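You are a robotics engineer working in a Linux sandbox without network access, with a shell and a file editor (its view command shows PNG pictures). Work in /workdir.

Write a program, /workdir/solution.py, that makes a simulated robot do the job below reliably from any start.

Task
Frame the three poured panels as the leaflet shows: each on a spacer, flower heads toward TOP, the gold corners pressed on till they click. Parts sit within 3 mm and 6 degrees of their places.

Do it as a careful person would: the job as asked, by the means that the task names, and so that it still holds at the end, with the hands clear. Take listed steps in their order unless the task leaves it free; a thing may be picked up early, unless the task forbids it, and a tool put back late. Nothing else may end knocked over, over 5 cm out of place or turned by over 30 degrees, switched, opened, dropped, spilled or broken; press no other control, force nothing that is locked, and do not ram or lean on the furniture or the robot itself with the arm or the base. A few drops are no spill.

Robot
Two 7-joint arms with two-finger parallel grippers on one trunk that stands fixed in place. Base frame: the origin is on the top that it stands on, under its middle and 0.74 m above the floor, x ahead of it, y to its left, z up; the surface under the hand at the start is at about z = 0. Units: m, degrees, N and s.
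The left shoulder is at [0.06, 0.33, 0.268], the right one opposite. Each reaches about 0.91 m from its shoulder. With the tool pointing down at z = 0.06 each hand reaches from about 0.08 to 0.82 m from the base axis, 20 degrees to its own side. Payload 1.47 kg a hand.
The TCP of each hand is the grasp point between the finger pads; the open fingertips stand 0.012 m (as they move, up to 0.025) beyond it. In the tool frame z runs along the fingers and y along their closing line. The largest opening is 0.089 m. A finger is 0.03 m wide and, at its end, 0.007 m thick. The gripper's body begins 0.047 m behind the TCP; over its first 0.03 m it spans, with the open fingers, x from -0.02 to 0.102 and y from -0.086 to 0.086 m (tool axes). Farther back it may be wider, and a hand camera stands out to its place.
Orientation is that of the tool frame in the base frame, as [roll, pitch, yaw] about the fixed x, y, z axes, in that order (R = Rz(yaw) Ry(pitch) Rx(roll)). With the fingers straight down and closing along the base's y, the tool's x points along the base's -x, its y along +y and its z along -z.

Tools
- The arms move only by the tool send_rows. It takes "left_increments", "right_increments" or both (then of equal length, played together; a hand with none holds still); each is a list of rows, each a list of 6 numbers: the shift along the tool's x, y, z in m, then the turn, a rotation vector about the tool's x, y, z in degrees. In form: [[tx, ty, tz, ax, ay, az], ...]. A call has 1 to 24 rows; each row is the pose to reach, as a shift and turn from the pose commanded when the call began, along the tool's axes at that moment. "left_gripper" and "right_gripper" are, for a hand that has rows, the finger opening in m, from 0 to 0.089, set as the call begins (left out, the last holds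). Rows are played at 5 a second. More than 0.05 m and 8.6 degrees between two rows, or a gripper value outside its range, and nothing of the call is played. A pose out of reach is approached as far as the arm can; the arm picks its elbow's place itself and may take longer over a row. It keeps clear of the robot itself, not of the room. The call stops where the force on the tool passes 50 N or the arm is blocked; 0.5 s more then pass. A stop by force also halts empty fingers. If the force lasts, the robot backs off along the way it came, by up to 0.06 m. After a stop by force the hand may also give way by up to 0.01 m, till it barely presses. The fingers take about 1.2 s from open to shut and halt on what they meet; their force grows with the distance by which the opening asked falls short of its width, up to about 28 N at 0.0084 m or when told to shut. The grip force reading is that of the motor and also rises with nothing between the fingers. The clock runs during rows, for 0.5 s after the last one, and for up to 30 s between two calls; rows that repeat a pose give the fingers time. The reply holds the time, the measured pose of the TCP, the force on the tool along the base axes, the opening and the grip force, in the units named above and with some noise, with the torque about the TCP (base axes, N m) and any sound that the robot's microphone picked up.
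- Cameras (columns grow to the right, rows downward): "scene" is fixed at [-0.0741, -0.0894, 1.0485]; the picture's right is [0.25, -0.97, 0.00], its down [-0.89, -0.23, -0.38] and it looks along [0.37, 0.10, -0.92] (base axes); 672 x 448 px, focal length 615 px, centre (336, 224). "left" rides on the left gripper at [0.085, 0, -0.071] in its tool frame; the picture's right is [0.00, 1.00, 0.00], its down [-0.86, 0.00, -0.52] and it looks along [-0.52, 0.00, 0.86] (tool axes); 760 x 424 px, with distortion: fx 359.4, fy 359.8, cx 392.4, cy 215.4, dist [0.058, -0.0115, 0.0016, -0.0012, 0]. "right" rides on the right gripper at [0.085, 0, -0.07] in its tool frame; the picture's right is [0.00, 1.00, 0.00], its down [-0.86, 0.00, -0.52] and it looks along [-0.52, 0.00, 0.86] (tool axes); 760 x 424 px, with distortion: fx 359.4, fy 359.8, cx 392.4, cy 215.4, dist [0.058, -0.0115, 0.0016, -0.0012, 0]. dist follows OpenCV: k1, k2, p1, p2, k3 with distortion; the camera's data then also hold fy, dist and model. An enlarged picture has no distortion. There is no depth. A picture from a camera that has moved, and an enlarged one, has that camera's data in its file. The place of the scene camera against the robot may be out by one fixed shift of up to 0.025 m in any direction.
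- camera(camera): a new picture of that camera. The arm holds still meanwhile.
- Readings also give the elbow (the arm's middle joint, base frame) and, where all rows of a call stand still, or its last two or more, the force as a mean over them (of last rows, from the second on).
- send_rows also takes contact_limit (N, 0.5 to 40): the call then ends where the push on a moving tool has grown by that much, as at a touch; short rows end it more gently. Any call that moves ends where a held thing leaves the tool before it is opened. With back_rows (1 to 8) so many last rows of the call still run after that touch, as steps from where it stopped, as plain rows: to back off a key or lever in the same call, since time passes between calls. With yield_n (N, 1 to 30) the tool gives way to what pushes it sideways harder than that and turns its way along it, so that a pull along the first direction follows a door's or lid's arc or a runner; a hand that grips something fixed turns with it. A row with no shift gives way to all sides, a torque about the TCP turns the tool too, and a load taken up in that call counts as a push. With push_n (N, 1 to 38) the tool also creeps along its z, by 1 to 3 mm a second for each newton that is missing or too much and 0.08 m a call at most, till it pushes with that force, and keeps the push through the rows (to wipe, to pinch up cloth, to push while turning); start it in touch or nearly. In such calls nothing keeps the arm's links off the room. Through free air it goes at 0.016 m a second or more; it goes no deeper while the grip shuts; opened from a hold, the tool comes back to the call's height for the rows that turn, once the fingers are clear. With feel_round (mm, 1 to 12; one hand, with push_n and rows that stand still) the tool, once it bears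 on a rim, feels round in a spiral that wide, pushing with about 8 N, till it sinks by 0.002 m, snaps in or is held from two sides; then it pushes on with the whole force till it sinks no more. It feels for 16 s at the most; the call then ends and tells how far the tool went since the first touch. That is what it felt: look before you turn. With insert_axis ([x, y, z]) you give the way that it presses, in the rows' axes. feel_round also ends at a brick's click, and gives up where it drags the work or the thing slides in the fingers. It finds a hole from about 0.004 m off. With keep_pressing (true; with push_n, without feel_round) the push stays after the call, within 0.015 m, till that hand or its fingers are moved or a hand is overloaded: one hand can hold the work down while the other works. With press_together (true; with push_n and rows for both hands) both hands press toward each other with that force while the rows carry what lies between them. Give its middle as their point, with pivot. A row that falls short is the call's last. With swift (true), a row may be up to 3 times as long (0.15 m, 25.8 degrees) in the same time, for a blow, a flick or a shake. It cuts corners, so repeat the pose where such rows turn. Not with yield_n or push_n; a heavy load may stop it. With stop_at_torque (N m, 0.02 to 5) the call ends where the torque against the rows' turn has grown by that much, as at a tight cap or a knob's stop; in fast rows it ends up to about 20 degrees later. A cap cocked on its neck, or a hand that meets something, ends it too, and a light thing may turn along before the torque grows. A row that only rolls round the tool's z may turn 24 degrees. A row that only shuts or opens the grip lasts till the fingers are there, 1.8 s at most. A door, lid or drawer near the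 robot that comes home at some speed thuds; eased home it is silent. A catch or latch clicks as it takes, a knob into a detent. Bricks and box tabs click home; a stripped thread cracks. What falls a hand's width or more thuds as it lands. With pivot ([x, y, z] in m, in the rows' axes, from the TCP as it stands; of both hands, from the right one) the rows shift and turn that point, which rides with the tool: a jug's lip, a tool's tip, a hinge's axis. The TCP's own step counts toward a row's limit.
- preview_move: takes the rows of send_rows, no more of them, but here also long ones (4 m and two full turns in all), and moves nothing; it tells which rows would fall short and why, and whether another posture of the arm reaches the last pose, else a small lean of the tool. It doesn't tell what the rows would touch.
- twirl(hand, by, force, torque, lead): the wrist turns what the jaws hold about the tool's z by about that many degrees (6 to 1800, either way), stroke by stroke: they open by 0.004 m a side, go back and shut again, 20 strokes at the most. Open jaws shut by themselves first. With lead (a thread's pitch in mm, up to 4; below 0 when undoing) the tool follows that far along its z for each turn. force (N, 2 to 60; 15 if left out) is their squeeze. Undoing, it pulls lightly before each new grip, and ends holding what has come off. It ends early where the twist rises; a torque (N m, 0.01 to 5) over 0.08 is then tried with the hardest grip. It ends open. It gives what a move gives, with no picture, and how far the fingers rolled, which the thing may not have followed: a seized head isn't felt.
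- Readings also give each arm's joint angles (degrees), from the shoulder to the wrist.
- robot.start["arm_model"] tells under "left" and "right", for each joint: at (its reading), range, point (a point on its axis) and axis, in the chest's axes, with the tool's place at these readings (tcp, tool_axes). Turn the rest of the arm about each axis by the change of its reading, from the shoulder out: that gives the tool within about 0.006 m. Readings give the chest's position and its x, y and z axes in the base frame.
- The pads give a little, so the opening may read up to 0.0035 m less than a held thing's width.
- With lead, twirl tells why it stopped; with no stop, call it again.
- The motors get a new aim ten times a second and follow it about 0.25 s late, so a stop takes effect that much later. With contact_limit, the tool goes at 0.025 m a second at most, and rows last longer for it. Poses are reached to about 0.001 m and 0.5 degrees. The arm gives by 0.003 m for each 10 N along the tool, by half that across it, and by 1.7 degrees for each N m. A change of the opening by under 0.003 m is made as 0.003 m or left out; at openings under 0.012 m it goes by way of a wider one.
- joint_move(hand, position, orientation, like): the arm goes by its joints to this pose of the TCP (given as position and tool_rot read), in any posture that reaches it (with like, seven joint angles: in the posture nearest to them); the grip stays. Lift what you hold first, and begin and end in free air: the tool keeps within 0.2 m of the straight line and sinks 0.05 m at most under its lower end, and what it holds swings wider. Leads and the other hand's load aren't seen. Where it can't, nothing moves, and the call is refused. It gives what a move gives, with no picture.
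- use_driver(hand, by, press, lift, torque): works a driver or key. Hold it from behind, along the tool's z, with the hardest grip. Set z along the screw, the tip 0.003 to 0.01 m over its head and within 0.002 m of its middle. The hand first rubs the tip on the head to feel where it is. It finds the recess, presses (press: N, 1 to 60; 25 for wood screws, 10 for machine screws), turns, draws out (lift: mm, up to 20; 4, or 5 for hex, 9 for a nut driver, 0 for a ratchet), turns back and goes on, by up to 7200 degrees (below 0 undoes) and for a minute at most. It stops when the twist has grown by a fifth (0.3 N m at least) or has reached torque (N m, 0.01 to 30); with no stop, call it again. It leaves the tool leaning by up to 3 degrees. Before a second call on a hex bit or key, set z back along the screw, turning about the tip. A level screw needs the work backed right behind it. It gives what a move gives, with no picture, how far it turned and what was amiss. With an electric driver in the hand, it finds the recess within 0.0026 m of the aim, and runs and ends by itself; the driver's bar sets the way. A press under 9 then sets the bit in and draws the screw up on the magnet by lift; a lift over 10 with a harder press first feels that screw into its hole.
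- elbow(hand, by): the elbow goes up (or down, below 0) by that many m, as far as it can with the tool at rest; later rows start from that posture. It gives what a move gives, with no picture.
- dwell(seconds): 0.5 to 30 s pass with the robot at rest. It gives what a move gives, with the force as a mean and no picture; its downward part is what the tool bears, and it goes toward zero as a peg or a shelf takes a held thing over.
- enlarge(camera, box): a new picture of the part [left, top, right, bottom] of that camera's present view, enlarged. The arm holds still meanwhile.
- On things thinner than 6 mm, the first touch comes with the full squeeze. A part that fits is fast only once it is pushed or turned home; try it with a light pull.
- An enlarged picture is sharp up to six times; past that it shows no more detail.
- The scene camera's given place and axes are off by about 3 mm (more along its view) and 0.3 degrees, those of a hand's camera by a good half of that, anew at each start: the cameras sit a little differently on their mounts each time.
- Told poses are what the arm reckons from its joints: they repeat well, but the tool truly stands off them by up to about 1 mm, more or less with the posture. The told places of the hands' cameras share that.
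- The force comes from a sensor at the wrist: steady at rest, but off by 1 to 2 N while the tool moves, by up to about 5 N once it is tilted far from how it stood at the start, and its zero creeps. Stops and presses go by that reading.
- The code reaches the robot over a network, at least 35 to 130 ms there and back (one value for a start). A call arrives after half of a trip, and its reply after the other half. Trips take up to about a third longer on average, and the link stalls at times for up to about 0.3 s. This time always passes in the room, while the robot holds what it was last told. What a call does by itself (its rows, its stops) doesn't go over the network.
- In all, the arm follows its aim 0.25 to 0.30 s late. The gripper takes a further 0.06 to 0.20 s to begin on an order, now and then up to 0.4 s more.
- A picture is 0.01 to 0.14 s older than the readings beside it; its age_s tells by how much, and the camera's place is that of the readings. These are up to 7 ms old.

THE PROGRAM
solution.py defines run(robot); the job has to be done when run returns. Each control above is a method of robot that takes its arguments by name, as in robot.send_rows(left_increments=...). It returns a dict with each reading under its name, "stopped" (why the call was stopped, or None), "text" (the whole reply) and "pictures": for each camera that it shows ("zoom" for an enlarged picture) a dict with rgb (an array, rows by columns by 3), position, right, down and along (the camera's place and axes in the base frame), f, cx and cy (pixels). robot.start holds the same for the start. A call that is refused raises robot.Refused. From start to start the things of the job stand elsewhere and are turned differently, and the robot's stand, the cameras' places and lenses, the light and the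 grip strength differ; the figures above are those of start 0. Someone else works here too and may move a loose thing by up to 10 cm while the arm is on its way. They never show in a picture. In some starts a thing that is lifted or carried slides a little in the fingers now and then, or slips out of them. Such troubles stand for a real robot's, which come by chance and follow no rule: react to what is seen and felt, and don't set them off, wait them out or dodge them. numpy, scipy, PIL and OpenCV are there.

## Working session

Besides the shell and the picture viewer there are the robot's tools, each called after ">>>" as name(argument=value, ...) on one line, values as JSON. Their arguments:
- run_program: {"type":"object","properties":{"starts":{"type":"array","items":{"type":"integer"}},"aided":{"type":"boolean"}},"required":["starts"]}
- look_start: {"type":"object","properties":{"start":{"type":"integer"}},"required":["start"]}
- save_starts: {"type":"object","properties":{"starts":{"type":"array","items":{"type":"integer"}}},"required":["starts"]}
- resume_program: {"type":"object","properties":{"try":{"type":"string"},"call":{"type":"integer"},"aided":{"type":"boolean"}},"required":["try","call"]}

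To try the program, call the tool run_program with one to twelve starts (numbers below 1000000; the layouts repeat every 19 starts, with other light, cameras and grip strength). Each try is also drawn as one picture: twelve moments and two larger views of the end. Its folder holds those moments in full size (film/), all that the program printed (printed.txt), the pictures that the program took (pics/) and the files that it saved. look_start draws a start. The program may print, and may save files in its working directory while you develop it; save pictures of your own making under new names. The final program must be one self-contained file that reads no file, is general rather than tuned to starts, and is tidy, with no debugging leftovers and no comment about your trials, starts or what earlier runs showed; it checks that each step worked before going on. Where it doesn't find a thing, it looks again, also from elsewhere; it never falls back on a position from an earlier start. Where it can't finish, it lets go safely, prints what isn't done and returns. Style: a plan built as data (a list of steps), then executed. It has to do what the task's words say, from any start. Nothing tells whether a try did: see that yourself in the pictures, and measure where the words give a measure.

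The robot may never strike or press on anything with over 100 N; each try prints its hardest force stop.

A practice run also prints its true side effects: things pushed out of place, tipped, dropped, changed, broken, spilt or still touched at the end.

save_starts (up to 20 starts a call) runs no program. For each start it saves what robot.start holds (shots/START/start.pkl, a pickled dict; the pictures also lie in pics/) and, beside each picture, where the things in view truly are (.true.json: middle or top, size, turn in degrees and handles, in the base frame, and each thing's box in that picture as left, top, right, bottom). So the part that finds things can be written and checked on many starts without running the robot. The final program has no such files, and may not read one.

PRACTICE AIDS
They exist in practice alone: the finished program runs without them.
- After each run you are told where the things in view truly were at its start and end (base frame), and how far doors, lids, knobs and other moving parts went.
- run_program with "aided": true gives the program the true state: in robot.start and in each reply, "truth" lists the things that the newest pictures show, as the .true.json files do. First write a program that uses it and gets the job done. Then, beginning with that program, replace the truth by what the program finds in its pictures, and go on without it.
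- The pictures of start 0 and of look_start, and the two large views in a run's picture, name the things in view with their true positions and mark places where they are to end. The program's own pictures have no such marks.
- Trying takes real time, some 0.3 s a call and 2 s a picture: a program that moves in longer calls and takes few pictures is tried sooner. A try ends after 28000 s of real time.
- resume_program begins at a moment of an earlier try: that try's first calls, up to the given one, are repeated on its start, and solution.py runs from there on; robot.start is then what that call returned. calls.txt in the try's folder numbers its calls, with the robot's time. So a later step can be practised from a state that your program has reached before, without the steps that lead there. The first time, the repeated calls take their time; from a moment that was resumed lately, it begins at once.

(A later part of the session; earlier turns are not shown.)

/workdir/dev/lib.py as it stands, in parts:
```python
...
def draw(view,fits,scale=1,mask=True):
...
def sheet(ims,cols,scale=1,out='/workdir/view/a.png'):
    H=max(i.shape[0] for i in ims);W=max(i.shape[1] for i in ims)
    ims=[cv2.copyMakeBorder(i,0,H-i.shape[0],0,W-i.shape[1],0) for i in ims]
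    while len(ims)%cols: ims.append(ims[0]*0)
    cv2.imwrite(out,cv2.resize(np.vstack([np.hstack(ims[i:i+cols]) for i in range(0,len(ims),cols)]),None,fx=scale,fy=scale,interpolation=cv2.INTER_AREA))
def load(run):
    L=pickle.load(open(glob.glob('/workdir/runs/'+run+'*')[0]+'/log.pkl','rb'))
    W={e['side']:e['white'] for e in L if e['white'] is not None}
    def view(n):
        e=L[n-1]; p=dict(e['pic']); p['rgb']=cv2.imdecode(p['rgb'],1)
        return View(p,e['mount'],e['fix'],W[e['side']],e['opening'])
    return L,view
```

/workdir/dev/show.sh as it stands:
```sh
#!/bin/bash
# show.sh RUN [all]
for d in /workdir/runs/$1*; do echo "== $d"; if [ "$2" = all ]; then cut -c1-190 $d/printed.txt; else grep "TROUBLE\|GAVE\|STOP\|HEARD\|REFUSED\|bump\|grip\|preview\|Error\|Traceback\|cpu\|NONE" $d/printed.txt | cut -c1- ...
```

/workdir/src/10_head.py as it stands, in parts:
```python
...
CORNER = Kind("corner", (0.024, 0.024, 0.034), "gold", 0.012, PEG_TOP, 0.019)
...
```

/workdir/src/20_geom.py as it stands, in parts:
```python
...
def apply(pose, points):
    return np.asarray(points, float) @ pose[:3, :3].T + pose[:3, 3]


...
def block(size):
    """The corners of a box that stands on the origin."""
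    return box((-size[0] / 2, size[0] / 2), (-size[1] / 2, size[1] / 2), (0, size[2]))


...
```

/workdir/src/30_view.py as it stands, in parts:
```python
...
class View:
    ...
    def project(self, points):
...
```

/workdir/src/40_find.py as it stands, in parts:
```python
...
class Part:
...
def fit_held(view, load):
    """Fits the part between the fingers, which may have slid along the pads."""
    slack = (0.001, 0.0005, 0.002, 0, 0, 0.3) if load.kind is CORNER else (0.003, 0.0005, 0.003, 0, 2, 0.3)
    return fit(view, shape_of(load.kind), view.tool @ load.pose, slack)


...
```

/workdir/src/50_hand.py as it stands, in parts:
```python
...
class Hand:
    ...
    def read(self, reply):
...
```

>>> run_program(starts=[0,3,4], aided=true)

```text
start 0: the program ran to its end; ended at 819 s after 600 calls; force stops 0; side effects: none; picture: runs/018_start0/film.png
truly, at the start (base frame, m): backing board middle [0.256, 0.023, 0.012], turned -22.0 degrees; spacer block middle [0.234, -0.212, 0.011], turned -90.0 degrees; blue canvas panel middle [0.388, -0.382, 0.012], turned -90.0 degrees; spacer block middle [0.234, -0.297, 0.011], turned -90.0 degrees; teal canvas panel middle [0.387, -0.212, 0.012], turned -90.0 degrees; spacer block middle [0.235, -0.382, 0.011], turned -90.0 degrees; purple canvas panel middle [0.387, -0.297, 0.012], turned -90.0 degrees; long moulding middle [0.312, 0.425, 0.016], turned -180.0 degrees; long moulding middle [0.312, 0.377, 0.016], turned -180.0 degrees; short moulding middle [0.312, 0.329, 0.016], turned -180.0 degrees; short moulding middle [0.312, 0.281, 0.016], turned -180.0 degrees; corner block middle [0.336, 0.208, 0.016], turned 166.0 degrees; corner block middle [0.293, 0.219, 0.016], turned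 -93.0 degrees; corner block middle [0.466, 0.23, 0.012], turned -179.0 degrees; corner block middle [0.424, 0.211, 0.016], turned 162.0 degrees; moulding tray middle [0.312, 0.325, 0.006], turned -90.0 degrees
truly, at the end (base frame, m): backing board middle [0.256, 0.023, 0.012], turned -22.0 degrees; spacer block middle [0.19, 0.049, 0.019], turned -21.0 degrees; blue canvas panel middle [0.334, -0.356, 0.012], turned -92.0 degrees; spacer block middle [0.256, 0.023, 0.019], turned -22.0 degrees; teal canvas panel middle [0.387, -0.212, 0.012], turned -90.0 degrees; spacer block middle [0.322, -0.003, 0.019], turned -22.0 degrees; purple canvas panel middle [0.387, -0.297, 0.012], turned -90.0 degrees; long moulding middle [0.312, 0.425, 0.016], turned -180.0 degrees; long moulding middle [0.312, 0.377, 0.016], turned -180.0 degrees; short moulding middle [0.312, 0.329, 0.016], turned -180.0 degrees; short moulding middle [0.312, 0.281, 0.016], turned -180.0 degrees; corner block middle [0.336, 0.208, 0.016], turned 166.0 degrees; corner block middle [0.293, 0.219, 0.016], turned -93.0 degrees; corner block middle [0.466, 0.23, 0.012], turned -179.0 degrees; corner block middle [0.424, 0.211, 0.016], turned 162.0 degrees; yellow t-shirt middle [0.265, 0.605, 0.022], its own corners (two of the hem, then the upper outer ends) [[0.315, 0.629, 0.003], [0.261, 0.599, 0.002], [0.232, 0.667, 0.001], [0.309, 0.49, 0.001]], the middle of its top edge [0.219, 0.57, 0.002], 22% lying open
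0.02] crown 0.022
434/63 R way    blue panel 180 180 0 0 9.2
440/63 R bump   [0.4 0.  9.7] [-1.2 -0.4  2.7] stopped in row 2 (right hand): the force on the tool changed by as much as was asked; the commanded pose now lies on the row's line, as far along as the tool got
TROUBLE the fingers can't get round the blue panel
473/70 L survey [0.26 0.02] -22 lon(312,426,0) sho(312,282,0) blu(332,-357,0) corL(426,210,167) corL(294,220,89) pur(388,-297,0) corL(336,208,173) corL(466,230,0) sho(312,330,0) lon(312,378,0) tea(386,-211,0) tea(366,-211,0)
---- call 473 step 3 blue panel
479/70 R way    blue panel 180 180 0.015 0 9.6
484/71 R sight  blue panel [ 333. -356.] [0.84] err [ 1.4 -0.3] yaw 0 tilt 0 z [0.004, 0.02] crown 0.022
486/71 R way    blue panel 180 180 0.015 0 9.6
492/71 R bump   [0.1 0.  9.9] [-0.1 -0.2  1.4] stopped in row 2 (right hand): the force on the tool changed by as much as was asked; the commanded pose now lies on the row's line, as far along as the tool got
TROUBLE the fingers can't get round the blue panel
525/78 L survey [0.26 0.02] -22 lon(312,426,0) sho(312,282,0) corL(426,210,167) blu(332,-357,0) corL(292,218,83) pur(388,-297,0) sho(312,330,0) lon(312,378,0) corL(336,208,173) corL(466,230,0) tea(386,-211,0) tea(366,-211,0)
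---- call 525 step 3 blue panel
531/78 R way    blue panel 0 0 0.015 0 9.7
536/79 R sight  blue panel [ 333. -356.] [0.84] err [ 1.4 -0.3] yaw 0 tilt 0 z [0.004, 0.02] crown 0.022
538/79 R way    blue panel 0 0 0.015 0 9.8
543/79 R bump   [0.2 0.5 9.4] [-0.5 -0.4  1.4] stopped in row 2 (right hand): the force on the tool changed by as much as was asked; the commanded pose now lies on the row's line, as far along as the tool got
TROUBLE the fingers can't get round the blue panel
576/86 L survey [0.26 0.02] -22 lon(312,426,0) sho(312,282,0) corL(292,220,83) blu(332,-357,177) corL(426,210,167) corL(336,208,173) corL(466,230,0) pur(388,-297,0) sho(312,330,0) lon(312,378,0) tea(386,-211,0) tea(366,-211,0)
---- call 576 step 3 blue panel
582/86 R way    blue panel 180 180 0 0 10.5
587/87 R sight  blue panel [ 333. -356.] [0.88] err [ 1.4 -0.2] yaw 0 tilt 0 z [0.004, 0.02] crown 0.022
589/87 R way    blue panel 0 0 0 0 12.0
594/87 R bump   [-0.   0.4 10. ] [-0.4  0.3  1.1] stopped in row 2 (right hand): the force on the tool changed by as much as was asked; the commanded pose now lies on the row's line, as far along as the tool got
TROUBLE the fingers can't get round the blue panel
GAVE UP blue panel
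cpu 46 calls 600 pics 87

start 3: the program ran to its end; ended at 2361 s after 1922 calls; force stops 0; side effects: none; picture: runs/018_start3/film.png
truly, at the start (base frame, m): backing board middle [0.332, -0.002, 0.012], turned -9.0 degrees; spacer block middle [0.244, -0.206, 0.011], turned -93.0 degrees; blue canvas panel middle [0.387, -0.384, 0.012], turned -93.0 degrees; spacer block middle [0.238, -0.267, 0.011], turned -94.0 degrees; teal canvas panel middle [0.397, -0.215, 0.012], turned -93.0 degrees; purple canvas panel middle [0.392, -0.3, 0.012], turned -93.0 degrees; long moulding middle [0.322, 0.398, 0.016], turned 179.0 degrees; long moulding middle [0.321, 0.35, 0.016], turned 179.0 degrees; short moulding middle [0.32, 0.302, 0.016], turned 179.0 degrees; short moulding middle [0.319, 0.254, 0.016], turned 179.0 degrees; corner block middle [0.22, 0.193, 0.016], turned -170.0 degrees; corner block middle [0.305, 0.2, 0.016], turned 115.0 degrees; corner block middle [0.347, 0.201, 0.021], turned -91.0 degrees; corner block middle [0.407, 0.199, 0.021], turned -91.0 degrees; panel tray middle [0.324, -0.296, 0.006], turned -93.0 degrees; triptych leaflet middle [0.599, 0.015, 0.133], turned -90.0 degrees
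truly, at the end (base frame, m): backing board middle [0.33, 0.0, 0.012], turned -10.0 degrees; blue canvas panel middle [0.261, 0.013, 0.028], turned -10.0 degrees; teal canvas panel middle [0.329, 0.0, 0.028], turned -11.0 degrees; purple canvas panel middle [0.399, -0.012, 0.028], turned -10.0 degrees; long moulding middle [0.314, -0.094, 0.024], turned -10.0 degrees; long moulding middle [0.347, 0.094, 0.024], turned -10.0 degrees; short moulding middle [0.209, 0.021, 0.024], turned -100.0 degrees; short moulding middle [0.452, -0.021, 0.024], turned -100.0 degrees; corner block middle [0.435, -0.115, 0.029], turned 80.0 degrees; corner block middle [0.468, 0.072, 0.029], turned -100.0 degrees; corner block middle [0.225, 0.115, 0.029], turned 80.0 degrees; yellow t-shirt middle [0.265, 0.605, 0.022], its own corners (two of the hem, then the upper outer ends) [[0.315, 0.629, 0.003], [0.261, 0.599, 0.002], [0.232, 0.667, 0.001], [0.309, 0.49, 0.001]], the middle of its top edge [0.219, 0.57, 0.002], 22% lying open; moulding tray middle [0.32, 0.298, 0.006], turned -91.0 degrees; panel tray middle [0.324, -0.296, 0.006], turned -93.0 degrees
 0 | board [ 0.3 -0.  -0. ] 60 0.92
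1720/200 L down   [-0.6 -0.3 -9.6] F [ 0. -1. -2.] 
1721/200 L press  [-0.8 -0.2  1. ] F [-0.  2.  6.] 
1726/201 L check  short  [-0.  -1.3  0. ] 135 0.81 board 0 err [0.5 0.6] yaw -0 tilt 0 z [0.012, 0.036]
---- call 1726 step 13 short moulding
1728/201 L way    short moulding 0 0 0 0 0.9
1733/202 L sight  short moulding [319. 254.] [1.] err [0.  0.4] yaw -1 tilt 0 z [0.004, 0.028] 
1735/202 L way    short moulding 0 0 0 0 0.9
1748/203 L hover  short  [ 1.8 -0.1 -0.6  0.3 -0.2] 77 0.91 err [-0.6  0.1] yaw -0 tilt 0 | board [-0.8  0.9  0. ] 39 0.60
1751/203 L down   [  0.5  -0.4 -33.2] F [ 1.  0. -2.] 
1755/204 L hover  short  [-0.1 -0.1  0.   0.4 -0.1] 81 0.92 err [-0.2 -0.1] yaw -0 tilt 0 | board [ 0.2 -0.2 -0. ] 36 0.57
1758/204 L down   [  0.6   0.2 -32.8] F [ 1.  0. -1.] 
1762/205 L hover  short  [-0.3  0.   0.2  1.2 -0. ] 81 0.92 err [-0.4 -0.1] yaw -0 tilt 1 | board [-0.   0.2  0. ] 36 0.57
1765/205 L down   [ -0.3  -0.1 -32.8] F [ 1.  1. -2.] 
1769/206 L hover  short  [-0.3 -0.  -0.1  1.5 -0. ] 80 0.91 err [-0.1 -0.1] yaw -0 tilt 1 | board [ 0.1 -0.  -0. ] 35 0.56
1772/206 L down   [ -1.2  -0.4 -32.7] F [ 1.  1. -2.] 
TROUBLE the short moulding won't go home
1780/206 L set    [ 1.1 -0.3 -1.2]
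1815/213 L survey [0.33 0.  ] -10 sho(320,254,177)
---- call 1815 step 13 short moulding
1817/213 L way    short moulding 0 180 0 0 1.1
1821/214 L sight  short moulding [319. 254.] [0.99] err [-0.3  0.2] yaw -0 tilt 0 z [0.004, 0.028] 
1823/214 L way    short moulding 0 180 0 0 1.1
1837/215 L hover  short  [ 1.7 -0.1  0.   0.4 -0.3] 85 0.97 err [0.5 0.4] yaw -1 tilt 0 | board [ 0.3 -0.4  0.1] 32 0.49
1841/215 L down   [ -0.3   0.3 -10.7] F [ 1.  2. -0.] 
1842/215 L press  [ -0.9   1.1 -10.4] F [-0.  1.  7.] 
TROUBLE the left arm can't carry the short moulding there
1850/215 L set    [0.3 0.1 0.1]
1885/222 L survey [0.33 0.  ] -10 sho(320,254,177)
---- call 1885 step 13 short moulding
1887/222 L way    short moulding 0 180 0 0 1.1
1891/223 L sight  short moulding [319. 254.] [0.99] err [-0.3  0.1] yaw -0 tilt 0 z [0.004, 0.028] 
1893/223 L way    short moulding 0 180 0 0 1.1
1906/224 L hover  short  [ 1.2 -0.1 -0.2  0.4 -0.3] 83 0.94 err [0.3 0.8] yaw -1 tilt 0 | board [-0.   0.   0.1] 33 0.49
1909/224 L down   [-0.4 -0.7 -9.3] F [ 0.  1. -2.] 
1910/224 L press  [-0.8 -1.2  0.8] F [-2.  1.  7.] 
1917/225 L check  short  [-0.  -0.1 -0.2] 93 0.56 board 0 err [ 0.5 -0.5] yaw -0 tilt 0 z [0.012, 0.036]
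cpu 87 calls 1922 pics 225

start 4: the program ran to its end; ended at 1408 s after 1064 calls; force stops 1, the hardest at 50 N; side effects: none; picture: runs/018_start4/film.png
truly, at the start (base frame, m): backing board middle [0.293, 0.018, 0.012], turned 83.0 degrees; spacer block middle [0.234, -0.211, 0.011], turned -90.0 degrees; blue canvas panel middle [0.387, -0.381, 0.012], turned -90.0 degrees; spacer block middle [0.235, -0.259, 0.011], turned 91.0 degrees; teal canvas panel middle [0.387, -0.211, 0.012], turned -90.0 degrees; spacer block middle [0.234, -0.381, 0.011], turned -90.0 degrees; purple canvas panel middle [0.387, -0.296, 0.012], turned -90.0 degrees; long moulding middle [0.312, 0.425, 0.016], turned -180.0 degrees; long moulding middle [0.312, 0.377, 0.016], turned -180.0 degrees; short moulding middle [0.312, 0.329, 0.016], turned -180.0 degrees; short moulding middle [0.312, 0.281, 0.016], turned -180.0 degrees; corner block middle [0.282, 0.228, 0.021], turned -90.0 degrees; corner block middle [0.485, 0.319, 0.012], turned 108.0 degrees; corner block middle [0.422, 0.274, 0.016], turned -3.0 degrees; triptych leaflet middle [0.593, 0.022, 0.133], turned -92.0 degrees; panel tray middle [0.319, -0.296, 0.006], turned -90.0 degrees
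truly, at the end (base frame, m): backing board middle [0.293, 0.018, 0.012], turned 83.0 degrees; blue canvas panel middle [0.285, -0.051, 0.028], turned 83.0 degrees; teal canvas panel middle [0.292, 0.017, 0.028], turned 83.0 degrees; purple canvas panel middle [0.3, 0.088, 0.028], turned 83.0 degrees; long moulding middle [0.387, 0.007, 0.024], turned -97.0 degrees; long moulding middle [0.199, 0.03, 0.024], turned 83.0 degrees; short moulding middle [0.278, -0.104, 0.024], turned 173.0 degrees; short moulding middle [0.307, 0.141, 0.024], turned 173.0 degrees; corner block middle [0.184, -0.093, 0.029], turned 173.0 degrees; corner block middle [0.372, -0.116, 0.029], turned 173.0 degrees; corner block middle [0.213, 0.152, 0.03], turned -6.0 degrees; corner block middle [0.402, 0.13, 0.03], turned 172.0 degrees; yellow t-shirt middle [0.265, 0.605, 0.022], its own corners (two of the hem, then the upper outer ends) [[0.315, 0.629, 0.003], [0.261, 0.599, 0.002], [0.232, 0.667, 0.001], [0.309, 0.49, 0.001]], the middle of its top edge [0.219, 0.57, 0.002], 22% lying open; moulding tray middle [0.312, 0.325, 0.006], turned -90.0 degrees; panel tray middle [0.319, -0.296, 0.006], turned -90.0 degrees
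 [0.013, 0.047]
---- call 908 step 10 long moulding
915/106 L way    long moulding 180 0 0 0 0.2
921/107 L sight  long moulding [312. 378.] [0.99] err [0.2 0.8] yaw 0 tilt 0 z [0.004, 0.028] 
923/107 L way    long moulding 180 0 0 0 0.2
938/108 L hover  long m [-0.9  0.5 -1.5  0.8 -0.1] 84 0.99 err [-0.4 -0.1] yaw 0 tilt 0 | board [0.9 0.7 0.1] 146 0.94
944/108 L down   [ 0.7 -0.3  0.9] F [-0.  2.  3.] 
949/109 L check  long m [ 0.  -0.8  0. ] 142 0.70 board 160 err [0.5 0.8] yaw 0 tilt 0 z [0.012, 0.036]
---- call 949 step 11 long moulding
951/109 L way    long moulding 180 180 0 0 0.5
956/110 L sight  long moulding [312. 425.] [0.99] err [ 0.2 -0.5] yaw 0 tilt 0 z [0.004, 0.028] 
958/110 L way    long moulding 180 180 0 0 0.5
971/111 L hover  long m [-0.8  0.6 -1.2  0.8 -0.1] 83 1.00 err [ 0.4 -0. ] yaw 0 tilt 0 | board [ 0.2 -0.2 -0. ] 50 0.63
975/111 L down   [0.1 0.6 0.9] F [-0.  0.  1.] 
980/112 L check  long m [ 0.  -0.3  0.4] 155 0.77 board 63 err [ 0.4 -0.2] yaw 1 tilt 0 z [0.012, 0.036]
---- call 980 step 12 short moulding
982/112 L way    short moulding 180 0 0 0 0.5
987/113 L sight  short moulding [312. 330.] [1.] err [0.3 0.7] yaw 0 tilt 0 z [0.004, 0.028] 
989/113 L way    short moulding 180 0 0 0 0.5
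1002/114 L hover  short  [-1.2  0.7 -0.7  0.7 -0. ] 82 0.91 err [ 0.2 -1. ] yaw 0 tilt 0 | board [ 0.3 -0.6  0. ] 65 0.96
1007/114 L down   [  0.3   0.6 -18.2] F [0. 0. 1.] 
1011/115 L hover  short  [ 1.5 -0.2  0.9 -5.  -0.2] 86 0.98 err [-0.8 -0.9] yaw 0 tilt 8 | board [-0.2 -0.2  0. ] 69 0.97
1015/115 L down   [ 1.1  0.6 -9.1] F [ 0. -1. -2.] 
1016/115 L press  [0.3 0.4 0.8] F [-3.  0.  4.] 
1021/116 L check  short  [ 0.  -0.3  0.3] 133 0.79 board 0 err [-0.1 -0.1] yaw 0 tilt 0 z [0.012, 0.036]
---- call 1021 step 13 short moulding
1023/116 L way    short moulding 180 0 0 0 0.1
1028/117 L sight  short moulding [311. 282.] [1.] err [0.5 0.6] yaw 0 tilt 0 z [0.004, 0.028] 
1030/117 L way    short moulding 180 0 0 0 0.1
1041/118 L hover  short  [-1.2  0.5 -1.3  0.8 -0. ] 78 0.85 err [-0.4 -0.7] yaw 0 tilt 0 | board [-0.1  0.  -0. ] 64 0.98
1044/118 L down   [  0.1   0.3 -16.8] F [ 0. -0.  1.] 
1048/119 L hover  short  [ 2.  -0.1 -0.8 -4.3 -0.2] 76 0.86 err [-1.5 -0.5] yaw 0 tilt 10 | board [-0.2 -0.1  0. ] 65 1.00
1054/119 L down   [  1.8   0.1 -10.7] F [0. 0. 1.] 
1055/119 L press  [ 0.7  0.9 -0.8] F [-4. -1.  5.] 
1060/120 L check  short  [ 0.   0.3 -0.1] 107 0.64 board 0 err [ 0.2 -0.4] yaw 0 tilt 0 z [0.012, 0.036]
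cpu 52 calls 1064 pics 120
```

```bash
cd /workdir; dev/show.sh 018_start0 | head -12 | cut -c1-120; grep -n "blue" runs/018_start0/printed.txt | head -5 | cut -c1-150; grep "TROUBLE\|STOP\|HEARD\|REFUSED\|press\|down\|----" runs/018_start3/printed.txt | cut -c1-110 | sed 's/the right tool went//; s/TROUBLE//' | head -120
```

```text
== /workdir/runs/018_start0
114/17 R bump   [ 0.3  0.1 40.8] [0.4 0.1 0.1] None
TROUBLE the fingers can't get round the spacer
231/31 R bump   [ 0.9 -0.   8.1] [0.2 0.5 1.5] stopped in row 2 (right hand): the force on the tool changed by as much a
TROUBLE the fingers can't get round the blue panel
284/39 R bump   [0.2 0.1 9.9] [-0.5  0.2  2. ] stopped in row 2 (right hand): the force on the tool changed by as much a
TROUBLE the fingers can't get round the blue panel
337/47 R bump   [0.4 0.3 9.6] [-0.8  0.   1.7] stopped in row 2 (right hand): the force on the tool changed by as much a
TROUBLE the fingers can't get round the blue panel
388/55 R bump   [ 0.2  0.4 10. ] [-0.2 -0.1  1.2] stopped in row 2 (right hand): the force on the tool changed by as muc
TROUBLE the fingers can't get round the blue panel
440/63 R bump   [0.4 0.  9.7] [-1.2 -0.4  2.7] stopped in row 2 (right hand): the force on the tool changed by as much a
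32:---- call 217 step 3 blue panel
33:219/30 R way    blue panel 180 180 0 0 0.3
34:224/31 R sight  blue panel [ 386. -382.] [0.81] err [-1.6 -0.2] yaw 0 tilt 0 z [0.004, 0.02] crown 0.022
35:226/31 R way    blue panel 180 180 0 0 0.3
37:TROUBLE the fingers can't get round the blue panel
---- call 67 step 0 spacer
 93/15 R down   [-0.  -0.4  0.4] F [-0.  0.  1.] 
---- call 98 step 1 spacer
 the fingers can't get round the spacer
---- call 148 step 1 spacer
179/26 R down   [ 0.2 -0.2  0.3] F [-0.  0.  1.] 
---- call 184 step 2 spacer
211/29 R down   [-0.1 -0.2 -0.1] F [-0.  1.  1.] 
---- call 216 step 3 blue panel
244/32 R down   [ 0.6  0.  -0.2] F [-0. -0.  1.] 
---- call 249 step 4 teal panel
271/35 R down   [-0.2  0.2  0.3] F [-1. -0.  1.] 
---- call 276 step 5 purple panel
304/38 R down   [-0.1  0.1  0.2] F [-0.  0.  1.] 
---- call 309 step 6 corner
339/41 L down   [  0.4  -0.1 -11.2] F [0. 0. 0.] 
346/42 L down   [  0.8  -0.1 -10. ] F [0. 0. 1.] 
347/42 L press  [ 1.2 -0.2 -9.9] F [-0.  2.  8.] 
354/43 L down   [-0.1 -0.1 -9.8] F [ 1. -0.  0.] 
355/43 L press  [-0.  -0.1 -9.8] F [0. 2. 8.] 
363/44 L down   [ 0.6  0.1 -9.8] F [0. 0. 1.] 
364/44 L press  [ 0.6 -0.  -9.8] F [0. 1. 7.] 
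 the corner won't go home
---- call 407 step 6 corner
431/53 L down   [  0.6   0.4 -10.9] F [1. 0. 0.] 
432/53 L press  [  0.6   0.8 -10.9] F [0. 1. 7.] 
441/54 L down   [  0.2   0.3 -10.1] F [0. 0. 1.] 
442/54 L press  [  0.2   0.3 -10.1] F [ 0.  2. 10.] 
 the left arm can't carry the corner there
---- call 485 step 6 corner
509/63 L down   [ -0.4   0.3 -10.6] F [0. 0. 0.] 
510/63 L press  [ -0.5   0.3 -10.5] F [ 0.  1. 10.] 
520/64 L down   [ -0.2  -0.5 -10.1] F [ 0. -0.  0.] 
521/64 L press  [-1.4 -0.4  0.2] F [-3.  1.  9.] 
    HEARD 522 ['heard: snap']
522/64 L press  [-2.6 -0.2  5.2] F [-8. 10. 32.] heard: snap 
---- call 530 step 7 corner
553/67 L down   [  0.7   0.1 -10.5] F [ 0. -0.  1.] 
554/67 L press  [  0.9   0.2 -10.4] F [-1. -0.  9.] 
561/68 L down   [ 0.5  0.1 -9.7] F [0. 0. 1.] 
562/68 L press  [ 0.7 -0.  -9.6] F [-1.  0.  9.] 
569/69 L down   [-0.  -0.2 -9.4] F [0. 0. 1.] 
570/69 L press  [ 0.  -0.2 -9.4] F [-1. -0.  6.] 
578/70 L down   [ 0.5  0.3 -9.4] F [0. 0. 0.] 
579/70 L press  [ 0.7  0.6 -9.4] F [-0.  0.  9.] 
 the corner won't go home
---- call 623 step 7 corner
647/79 L down   [  0.4  -0.7 -10.5] F [ 0.  0. -1.] 
648/79 L press  [  0.7  -0.8 -10.4] F [-0.  1.  7.] 
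655/80 L down   [-0.   0.2 -9.8] F [ 1. -0. -1.] 
656/80 L press  [ 0.2  0.1 -9.7] F [-1.  1.  8.] 
664/81 L down   [ 0.3 -0.2 -9.5] F [ 1.  0. -0.] 
665/81 L press  [ 0.3 -0.2 -9.5] F [-0.  0.  7.] 
675/82 L down   [-0.3 -0.2 -9.5] F [0. 0. 0.] 
676/82 L press  [ 0.5 -0.5 -9.1] F [-1.  0.  9.] 
 the corner won't go home
---- call 720 step 7 corner
 the fingers missed the corner
---- call 770 step 7 corner
793/99 L down   [ -0.5   0.  -10.3] F [ 0. -0.  0.] 
    HEARD 794 ['heard: snap']
794/99 L press  [-0.8 -0.7  0.2] F [ 1. -3.  1.] heard: snap 
795/99 L press  [-1.5 -0.2  4.8] F [-6.  8. 33.] 
    HEARD 796 ['heard: pop']
 the left arm can't carry the corner there
---- call 840 step 7 corner
863/108 L down   [-0.3 -0.4 -1.4] F [1. 0. 1.] 
    HEARD 864 ['heard: snap']
864/108 L press  [-1.6 -0.9  4.7] F [-4. 11. 31.] heard: snap 
---- call 870 step 8 corner
    REFUSED 883 joint_move right [0.16 0.18 0.12] [180. -20.  13.] it found no way there; nothing moved
952/114 R down   [-0.6  0.8 -9.9] F [0. 0. 0.] 
953/114 R press  [-0.6  0.8 -9.9] F [0. 0. 7.] 
960/115 R down   [-0.6 -0.1 -8.5] F [0. 0. 0.] 
961/115 R press  [-1.8 -0.7 -4.4] F [2. 1. 0.] 
971/116 R down   [ 1.   0.4 -9.4] F [0. 1. 0.] 
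972/116 R press  [ 1.   0.4 -9.3] F [-1. -0.  9.] 
 the right arm can't carry the corner there
---- call 1015 step 8 corner
1043/125 R down   [ -0.3  -0.2 -10.2] F [1. 0. 0.] 
1044/125 R press  [ -0.2  -0.2 -10.1] F [-0.  0.  7.] 
1054/126 R down   [ -0.4  -0.1 -10. ] F [0. 1. 0.] 
1055/126 R press  [ -0.5  -0.2 -10. ] F [-0.  0.  7.] 
1064/127 R down   [ -0.4   0.1 -10.3] F [0. 0. 0.] 
1065/127 R press  [ -0.4   0.1 -10.2] F [0. 1. 6.] 
1072/128 R down   [-0.  -0.2 -9.8] F [0. 1. 1.] 
1073/128 R press  [-0.  -0.1 -9.7] F [-0. -0.  8.] 
 the corner won't go home
---- call 1116 step 8 corner
1144/137 R down   [-0.8  0.3 -0.3] F [1. 1. 2.] 
    HEARD 1145 ['heard: snap']
1145/137 R press  [-2.   0.9  4.6] F [-8. -6. 31.] heard: snap 
---- call 1153 step 9 corner
1222/143 R down   [-0.3  0.6 -0.7] F [0. 0. 1.] 
    HEARD 1223 ['heard: snap']
1223/143 R press  [-2.2  1.3  3.9] F [-11. -12.  31.] heard: snap 
---- call 1231 step 10 long moulding
1264/146 L down   [  0.8   0.3 -30.9] F [0. 0. 1.] 
1271/147 L down   [ -0.8  -0.5 -33.5] F [-0.  0. -1.] 
1281/148 L down   [ -0.2  -0.2 -34.3] F [ 1. -0. -1.] 
1291/149 L down   [ -1.2   0.3 -33.7] F [ 0.  0. -1.] 
 the long moulding won't go home
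---- call 1336 step 10 long moulding
1363/158 L down   [  0.2   0.6 -16.2] F [0. 1. 1.] 
1373/159 L down   [  0.4  -0.2 -14.5] F [0. 0. 0.] 
1380/160 L down   [  1.5   0.8 -13.2] F [0. 0. 1.] 
1387/161 L down   [  1.   -0.1 -12.3] F [0. 1. 0.] 
 the long moulding won't go home
---- call 1432 step 10 long moulding
1460/170 L down   [  0.6   0.1 -33. ] F [ 0.  1. -1.] 
1470/171 L down   [  0.5   0.8 -33. ] F [ 1.  0. -1.] 
1479/172 L down   [ -0.4   0.6 -33.2] F [ 1.  1. -1.] 
1489/173 L down   [ -0.8   0.3 -33.1] F [ 1.  0. -1.] 
 the long moulding won't go home
---- call 1534 step 10 long moulding
1562/182 L down   [-0.1 -0.2  0.5] F [ 0.  1. -0.] 
---- call 1567 step 11 long moulding
1592/185 L down   [-0.6 -0.1  0.9] F [1. 1. 0.] 
---- call 1599 step 12 short moulding
1624/188 L down   [  0.4   0.2 -33.7] F [ 1.  1. -0.] 
```

```bash
cd /workdir && grep "TROUBLE\|STOP\|HEARD\|REFUSED\|press\|down\|----\|check  corner" runs/018_start4/printed.txt | cut -c1-140 | sed 's/the right tool went//; s/TROUBLE//' | head -56; python3 - <<'P'
import pickle
R,S=pickle.load(open('/workdir/runs/018_start4/calls.pkl','rb'))
import collections
print(collections.Counter((r[1],tuple(r[4]),'truth' in r[3]) for r in R))
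P
```

```text
---- call 67 step 0 spacer
 the fingers can't get round the spacer
---- call 117 step 0 spacer
151/23 R down   [-0.   0.3  0.1] F [ 0. -1.  1.] 
---- call 156 step 1 spacer
 the fingers can't get round the spacer
---- call 206 step 1 spacer
 the fingers can't get round the spacer
---- call 260 step 1 spacer
 the fingers can't get round the spacer
---- call 313 step 1 spacer
 the fingers can't get round the spacer
---- call 368 step 1 spacer
 the fingers can't get round the spacer
---- call 422 step 1 spacer
    REFUSED 428 joint_move left [ 0.18 -0.21  0.13] [180. -20.  -0.] it found no way there; nothing moved
 the fingers can't get round the spacer
---- call 477 step 1 spacer
501/74 L down   [0.3 0.8 0.1] F [ 0. -1.  0.] 
---- call 506 step 2 spacer
532/77 L down   [-0.5 -0.5 -8.4] F [-0. -0.  0.] 
533/77 L press  [0.4 0.7 0.5] F [-0.  1.  8.] 
---- call 538 step 3 blue panel
569/80 R down   [-0.4  0.2  0.4] F [-0.  1. -1.] 
---- call 574 step 4 teal panel
598/83 R down   [-0.4  0.2  0.3] F [ 0.  0. -0.] 
---- call 603 step 5 purple panel
630/86 R down   [-0.3  0.4  0.5] F [ 1.  1. -0.] 
---- call 635 step 6 corner
667/89 L down   [-0.  -0.4 -8.9] F [-1.  1.  0.] 
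668/89 L press  [-0.4  0.2 -0.1] F [-2.  1.  7.] 
    HEARD 669 ['heard: snap']
669/89 L press  [ 0.9 -0.1  4.7] F [-10.  12.  33.] heard: snap 
675/90 L check  corner [ 0.6  0.1 -0.3] 47 0.85 board 161 err [ 0.1 -0.3] yaw -0 tilt 0 z [0.012, 0.046]
---- call 675 step 7 corner
723/93 L down   [-0.  -0.1 -8.6] F [-0.  0. -0.] 
724/93 L press  [ 0.1 -0.1 -0.1] F [-1.  2.  8.] 
    STOP 725 send_rows stopped in row 4 (left hand): the force on the tool passed its limit at 50 N (the readings are from after the stop); 
    HEARD 725 ['heard: snap']
725/93 L press  [0.9 0.5 4.4] F [-0.  1.  1.] heard: snap : the force on the tool passed its limit at 50 N (the readings
730/94 L check  corner [ 0.3 -0.2 -0. ] 43 0.78 board 207 err [-0.2 -0.2] yaw 0 tilt 0 z [0.012, 0.046]
---- call 730 step 8 corner
808/99 R down   [-0.3 -0.  -9.2] F [ 0.  1. -2.] 
809/99 R press  [-0.2  0.5 -0.5] F [ 1. -0.  6.] 
    HEARD 810 ['heard: snap']
810/99 R press  [ 2.7  1.1 16. ] F [-7. -8. 33.] heard: snap 
    HEARD 811 ['heard: pop']
816/100 R check  corner [ 0.1 -0.2  0.2] 51 0.96 board 203 err [-0.6  0.5] yaw 0 tilt 0 z [0.013, 0.047]
---- call 816 step 9 corner
900/105 R down   [-0.   0.4 -9.9] F [ 0.  1. -1.] 
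901/105 R press  [-1.1 -0.1 -0. ] F [ 0. -1.  8.] 
    HEARD 902 ['heard: snap']
902/105 R press  [ 2.  -0.4 15.9] F [-4. -8. 32.] heard: snap 
    HEARD 903 ['heard: pop']
908/106 R check  corner [ 0.2 -0.9  0.6] 51 0.96 board 215 err [-0.9  1.5] yaw 1 tilt 0 z [0.013, 0.047]
---- call 908 step 10 long moulding
Counter({('joint_move', (), True): 521, ('send_rows', (), True): 328, ('preview_move', (), True): 94, ('camera', ('right',), True): 64, ('camera', ('left',), True): 56})
```

```bash
cd /workdir && ls -l --time-style=full-iso runs/018_*/printed.txt runs/018_*/solution.py runs/018_*/pics/000_scene.png runs/018_*/d01[56]_*.jpg | awk '{print $7,$9}'; nproc; grep "hover\|down\|calib" runs/018_start3/printed.txt | sed -n '1,2p;15,30p' | cut -c1-150; echo; grep "hover  long\|down" runs/018_start3/printed.txt | grep -A1 "hover  long" | cut -c1-150 | head -30; python3 - <<'P'
import pickle
R,S=pickle.load(open('/workdir/runs/018_start4/calls.pkl','rb'))
for r in R:
    if r[0] in (809,810,811,812): print(r[0],{k:v for k,v in r[2].items() if 'incr' not in k},[ (k,r[3][k]) for k in ('right_position','right_ft_force','right_grip_width','right_grasp_force','right_torque')],[ (t['centre']) for t in r[3]['truth'] if 'corner' in t['name']])
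print(R[809][3]['text'])
P
```

```text
18:05:12.687830848 runs/018_start0/d015_hover.jpg
18:05:24.599052907 runs/018_start0/d016_check.jpg
00:00:00.000000000 runs/018_start0/pics/000_scene.png
18:20:15.147812258 runs/018_start0/printed.txt
18:02:29.651364095 runs/018_start0/solution.py
18:05:06.961585905 runs/018_start3/d015_hover.jpg
18:05:20.473534059 runs/018_start3/d016_check.jpg
00:00:00.000000000 runs/018_start3/pics/000_scene.png
19:01:50.863931569 runs/018_start3/printed.txt
18:02:33.911607103 runs/018_start3/solution.py
00:00:00.000000000 runs/018_start4/pics/000_scene.png
18:35:30.623856024 runs/018_start4/printed.txt
18:02:32.816921022 runs/018_start4/solution.py
2
 48/10 L calib  [ 1.5  0.7 -1.8 -0.  -0.  -0. ] [0.96 0.96 0.96]
 67/13 R calib  [-0.5  0.9 -0.4 -0.2 -0.1 -0. ] [0.94 0.93 0.95]
336/41 L hover  corner [ 2.3 -0.   0.1 -0.  -0. ] 19 0.53 err [0.2 0.4] yaw -0 tilt 0 | board [-0.2  0.3 -0.3] 93 0.50
339/41 L down   [  0.4  -0.1 -11.2] F [0. 0. 0.] 
343/42 L hover  corner [ 1.3 -0.1 -1.1  0.  -0. ] 28 0.82 err [-1.8 -0.3] yaw 0 tilt 0 | board [ 0. -0. -0.] 92 0.49
346/42 L down   [  0.8  -0.1 -10. ] F [0. 0. 1.] 
351/43 L hover  corner [ 0.3 -0.  -0.2 -0.   0. ] 31 0.89 err [-1.9  0.1] yaw -0 tilt 0 | board [-0.   0.2  0. ] 89 0.48
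354/43 L down   [-0.1 -0.1 -9.8] F [ 1. -0.  0.] 
359/44 L hover  corner [ 0.1 -0.  -0.1 -0.   0. ] 34 0.97 err [-2.1  0.1] yaw -0 tilt 0 | board [0.1 0.1 0. ] 82 0.44
363/44 L down   [ 0.6  0.1 -9.8] F [0. 0. 1.] 
427/53 L hover  corner [ 3.  -0.  -0.1 -0.   0. ] 34 1.00 err [-0.2 -0.5] yaw 0 tilt 0 | board [ 0.5 -0.5 -0.1] 207 0.69
431/53 L down   [  0.6   0.4 -10.9] F [1. 0. 0.] 
436/54 L hover  corner [ 0.6  0.  -0.6  0.   0. ] 30 0.94 err [-1.2 -0.3] yaw 1 tilt 0 | board [-0.2 -0.2 -0. ] 206 0.68
441/54 L down   [  0.2   0.3 -10.1] F [0. 0. 1.] 
506/63 L hover  corner [ 2.9 -0.  -0.2  0.  -0. ] 33 0.94 err [-0.3  0.8] yaw 0 tilt 0 | board [0.  0.5 0.1] 207 0.83
509/63 L down   [ -0.4   0.3 -10.6] F [0. 0. 0.] 
514/64 L hover  corner [ 0.6 -0.  -0.5  0.  -0. ] 31 0.91 err [-0.9  0.3] yaw -0 tilt 0 | board [-0.2 -0.1  0. ] 215 0.87
520/64 L down   [ -0.2  -0.5 -10.1] F [ 0. -0.  0.] 

1258/146 L hover  long m [ 1.  -0.2 -0.9  0.6 -0.2] 72 0.88 err [-0.  -0.5] yaw 0 tilt 0 | board [-0.7 -0.  -0.4] 148 0.95
1264/146 L down   [  0.8   0.3 -30.9] F [0. 0. 1.] 
1268/147 L hover  long m [-0.4  0.2 -0.3  1.4 -0. ] 70 0.80 err [0.8 0.2] yaw -0 tilt 3 | board [ 0.1 -0.1  0. ] 147 0.94
1271/147 L down   [ -0.8  -0.5 -33.5] F [-0.  0. -1.] 
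1275/148 L hover  long m [-0.1 -0.  -0.5  0.5 -0. ] 71 0.81 err [0.8 0.4] yaw -0 tilt 2 | board [-0.2 -0.   0. ] 141 0.94
1281/148 L down   [ -0.2  -0.2 -34.3] F [ 1. -0. -1.] 
1285/149 L hover  long m [-0.   0.  -0.8  0.5  0. ] 70 0.80 err [ 0.5 -0.1] yaw -0 tilt 2 | board [-0.1 -0.  -0. ] 142 0.93
1291/149 L down   [ -1.2   0.3 -33.7] F [ 0.  0. -1.] 
1357/158 L hover  long m [ 1.6 -0.2 -0.4  0.4 -0.2] 77 0.94 err [0.2 0.3] yaw -0 tilt 0 | board [ 0.2  0.3 -0. ] 147 0.96
1363/158 L down   [  0.2   0.6 -16.2] F [0. 1. 1.] 
1367/159 L hover  long m [ 1.3 -0.3  0.5 -3.8 -0.1] 75 0.91 err [-0.5  0.1] yaw -1 tilt 7 | board [ 0.1  0.1 -0. ] 150 0.94
1373/159 L down   [  0.4  -0.2 -14.5] F [0. 0. 0.] 
1377/160 L hover  long m [ 0.4  0.1  0.9 -2.8 -0. ] 76 0.94 err [-0.9 -0.4] yaw -0 tilt 7 | board [ 0.1 -0.3  0.1] 163 0.93
1380/160 L down   [  1.5   0.8 -13.2] F [0. 0. 1.] 
1384/161 L hover  long m [-0.2  0.  -0.3 -1.3 -0. ] 79 0.95 err [-0.4  0.5] yaw -0 tilt 6 | board [-0.2 -0.1 -0. ] 170 0.90
1387/161 L down   [  1.   -0.1 -12.3] F [0. 1. 0.] 
1454/170 L hover  long m [ 1.8 -0.2 -0.2  0.2 -0.2] 59 0.91 err [-0.2  0.1] yaw -0 tilt 0 | board [ 0.1 -0.2  0. ] 156 0.69
1460/170 L down   [  0.6   0.1 -33. ] F [ 0.  1. -1.] 
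1464/171 L hover  long m [-0.2 -0.1 -0.5  0.8 -0.1] 61 0.91 err [-0.1  0.2] yaw -0 tilt 1 | board [-0.2 -0.1 -0. ] 156 0.58
1470/171 L down   [  0.5   0.8 -33. ] F [ 1.  0. -1.] 
1474/172 L hover  long m [-0.1 -0.  -0.5  0.5 -0. ] 59 0.89 err [0.2 0.4] yaw -0 tilt 0 | board [0. 0. 0.] 160 0.64
1479/172 L down   [ -0.4   0.6 -33.2] F [ 1.  1. -1.] 
1483/173 L hover  long m [-0.1  0.  -0.4  0.5  0. ] 61 0.90 err [-0.2  0.3] yaw -0 tilt 1 | board [ 0.   0.2 -0. ] 158 0.73
1489/173 L down   [ -0.8   0.3 -33.1] F [ 1.  0. -1.] 
1556/182 L hover  long m [ 2.4 -0.1 -0.1 -0.  -0.1] 59 0.98 err [-0.5  0.3] yaw -0 tilt 0 | board [0.1 0.3 0. ] 195 0.93
1562/182 L down   [-0.1 -0.2  0.5] F [ 0.  1. -0.] 
1589/185 L hover  long m [ 1.5 -0.1 -1.2  0.9 -0.1] 71 0.85 err [-0.2  0.4] yaw -0 tilt 0 | board [0.9 1.1 0.1] 67 0.99
1592/185 L down   [-0.6 -0.1  0.9] F [1. 1. 0.] 
809 {'push_n': 8, 'yield_n': 2} [('right_position', [0.402, 0.1303, 0.0531]), ('right_ft_force', [0.6, -0.2, 6.4]), ('right_grip_width', 0.0241), ('right_grasp_force', 24.2), ('right_torque', [-0.21, 0.07, 0.04])] [[0.372, -0.115, 0.029], [0.485, 0.319, 0.012], [0.402, 0.13, 0.03]]
810 {'push_n': 32} [('right_position', [0.4028, 0.1331, 0.0366]), ('right_ft_force', [-7.3, -7.8, 33.2]), ('right_grip_width', 0.0241), ('right_grasp_force', 24.0), ('right_torque', [-0.59, 0.36, 0.03])] [[0.372, -0.115, 0.029], [0.485, 0.319, 0.012], [0.402, 0.13, 0.029]]
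811 {'right_gripper': 0.03} [('right_position', [0.4027, 0.1333, 0.0377]), ('right_ft_force', [0.4, 1.2, -0.7]), ('right_grip_width', 0.0299), ('right_grasp_force', 0.0), ('right_torque', [-0.2, 0.06, 0.03])] [[0.372, -0.115, 0.029], [0.485, 0.319, 0.012], [0.402, 0.13, 0.03]]
812 {} [('right_position', [0.4, 0.1288, 0.0899]), ('right_ft_force', [0.4, 1.4, -0.9]), ('right_grip_width', 0.0299), ('right_grasp_force', 0.0), ('right_torque', [-0.22, 0.05, 0.03])] [[0.372, -0.115, 0.029], [0.485, 0.319, 0.012], [0.402, 0.13, 0.03]]
t: 1067.3
left_position: [0.2606, 0.6198, 0.2203]
left_tool_rot: [180.0, 0.1, -90.1]
left_ft_force: [0.2, 0.0, -0.1]
left_mean force: [0.19, 0.13, -0.11]
left_torque: [-0.01, 0.01, 0.01]
left_grip_width: 0.0354
left_grasp_force: 0.1
left_joint angles: [-44.2, -22.7, -10.0, 140.3, -4.5, 62.1, -141.5]
left_elbow: [0.0069, 0.2909, 0.5579]
right_position: [0.4027, 0.1333, 0.0377]
right_tool_rot: [-179.6, 0.0, 83.4]
right_ft_force: [0.4, 1.2, -0.7]
right_mean force: [0.36, 1.13, -0.65]
right_torque: [-0.2, 0.06, 0.03]
right_grip_width: 0.0299
right_grasp_force: 0.0
right_joint angles: [51.4, 34.5, 2.2, 102.1, -1.3, 43.7, -29.1]
right_elbow: [0.189, -0.1652, 0.48]
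right joints allow a turn about the tool's z of: [240.0, -180.0]
chest position: [0.0001, 0.0001, 0.268]
chest axes: [[1.0, 0.0, 0.0], [0.0, 1.0, 0.0], [0.0, 0.0, 1.0]]
heard: pop
stops so far: 1, the hardest at 50 N
```

```bash
cd /workdir && rm -f view/a.png && python3 - <<'P'
exec(open('dev/lib.py').read())
ims=[]
for run,ns in (('018_start3',(41,44,63,114)),('018_start4',(89,99))):
    L,view=load(run)
    for n in ns:
        v=view(n); e=L[n-1]
        load_=Part(CORNER,e['load'][1]); f=fit_held(v,load_)
        im=draw(v,[],1,False)
        c=v.project(apply(f.pose,[(0,0,.017)]))[0].astype(int)
        crop=im[max(c[1]-100,0):c[1]+100,c[0]-100:c[0]+100]
        ims.append(cv2.resize(crop,None,fx=2.5,fy=2.5,interpolation=cv2.INTER_CUBIC))
        for p in v.project(apply(f.pose,block(CORNER.size))):
            q=((p-(c[0]-100,max(c[1]-100,0))+.5)*2.5).astype(int); cv2.circle(ims[-1],tuple(q),2,(0,0,255),-1)
sheet(ims,3)
P
```

```text
(no output)
```

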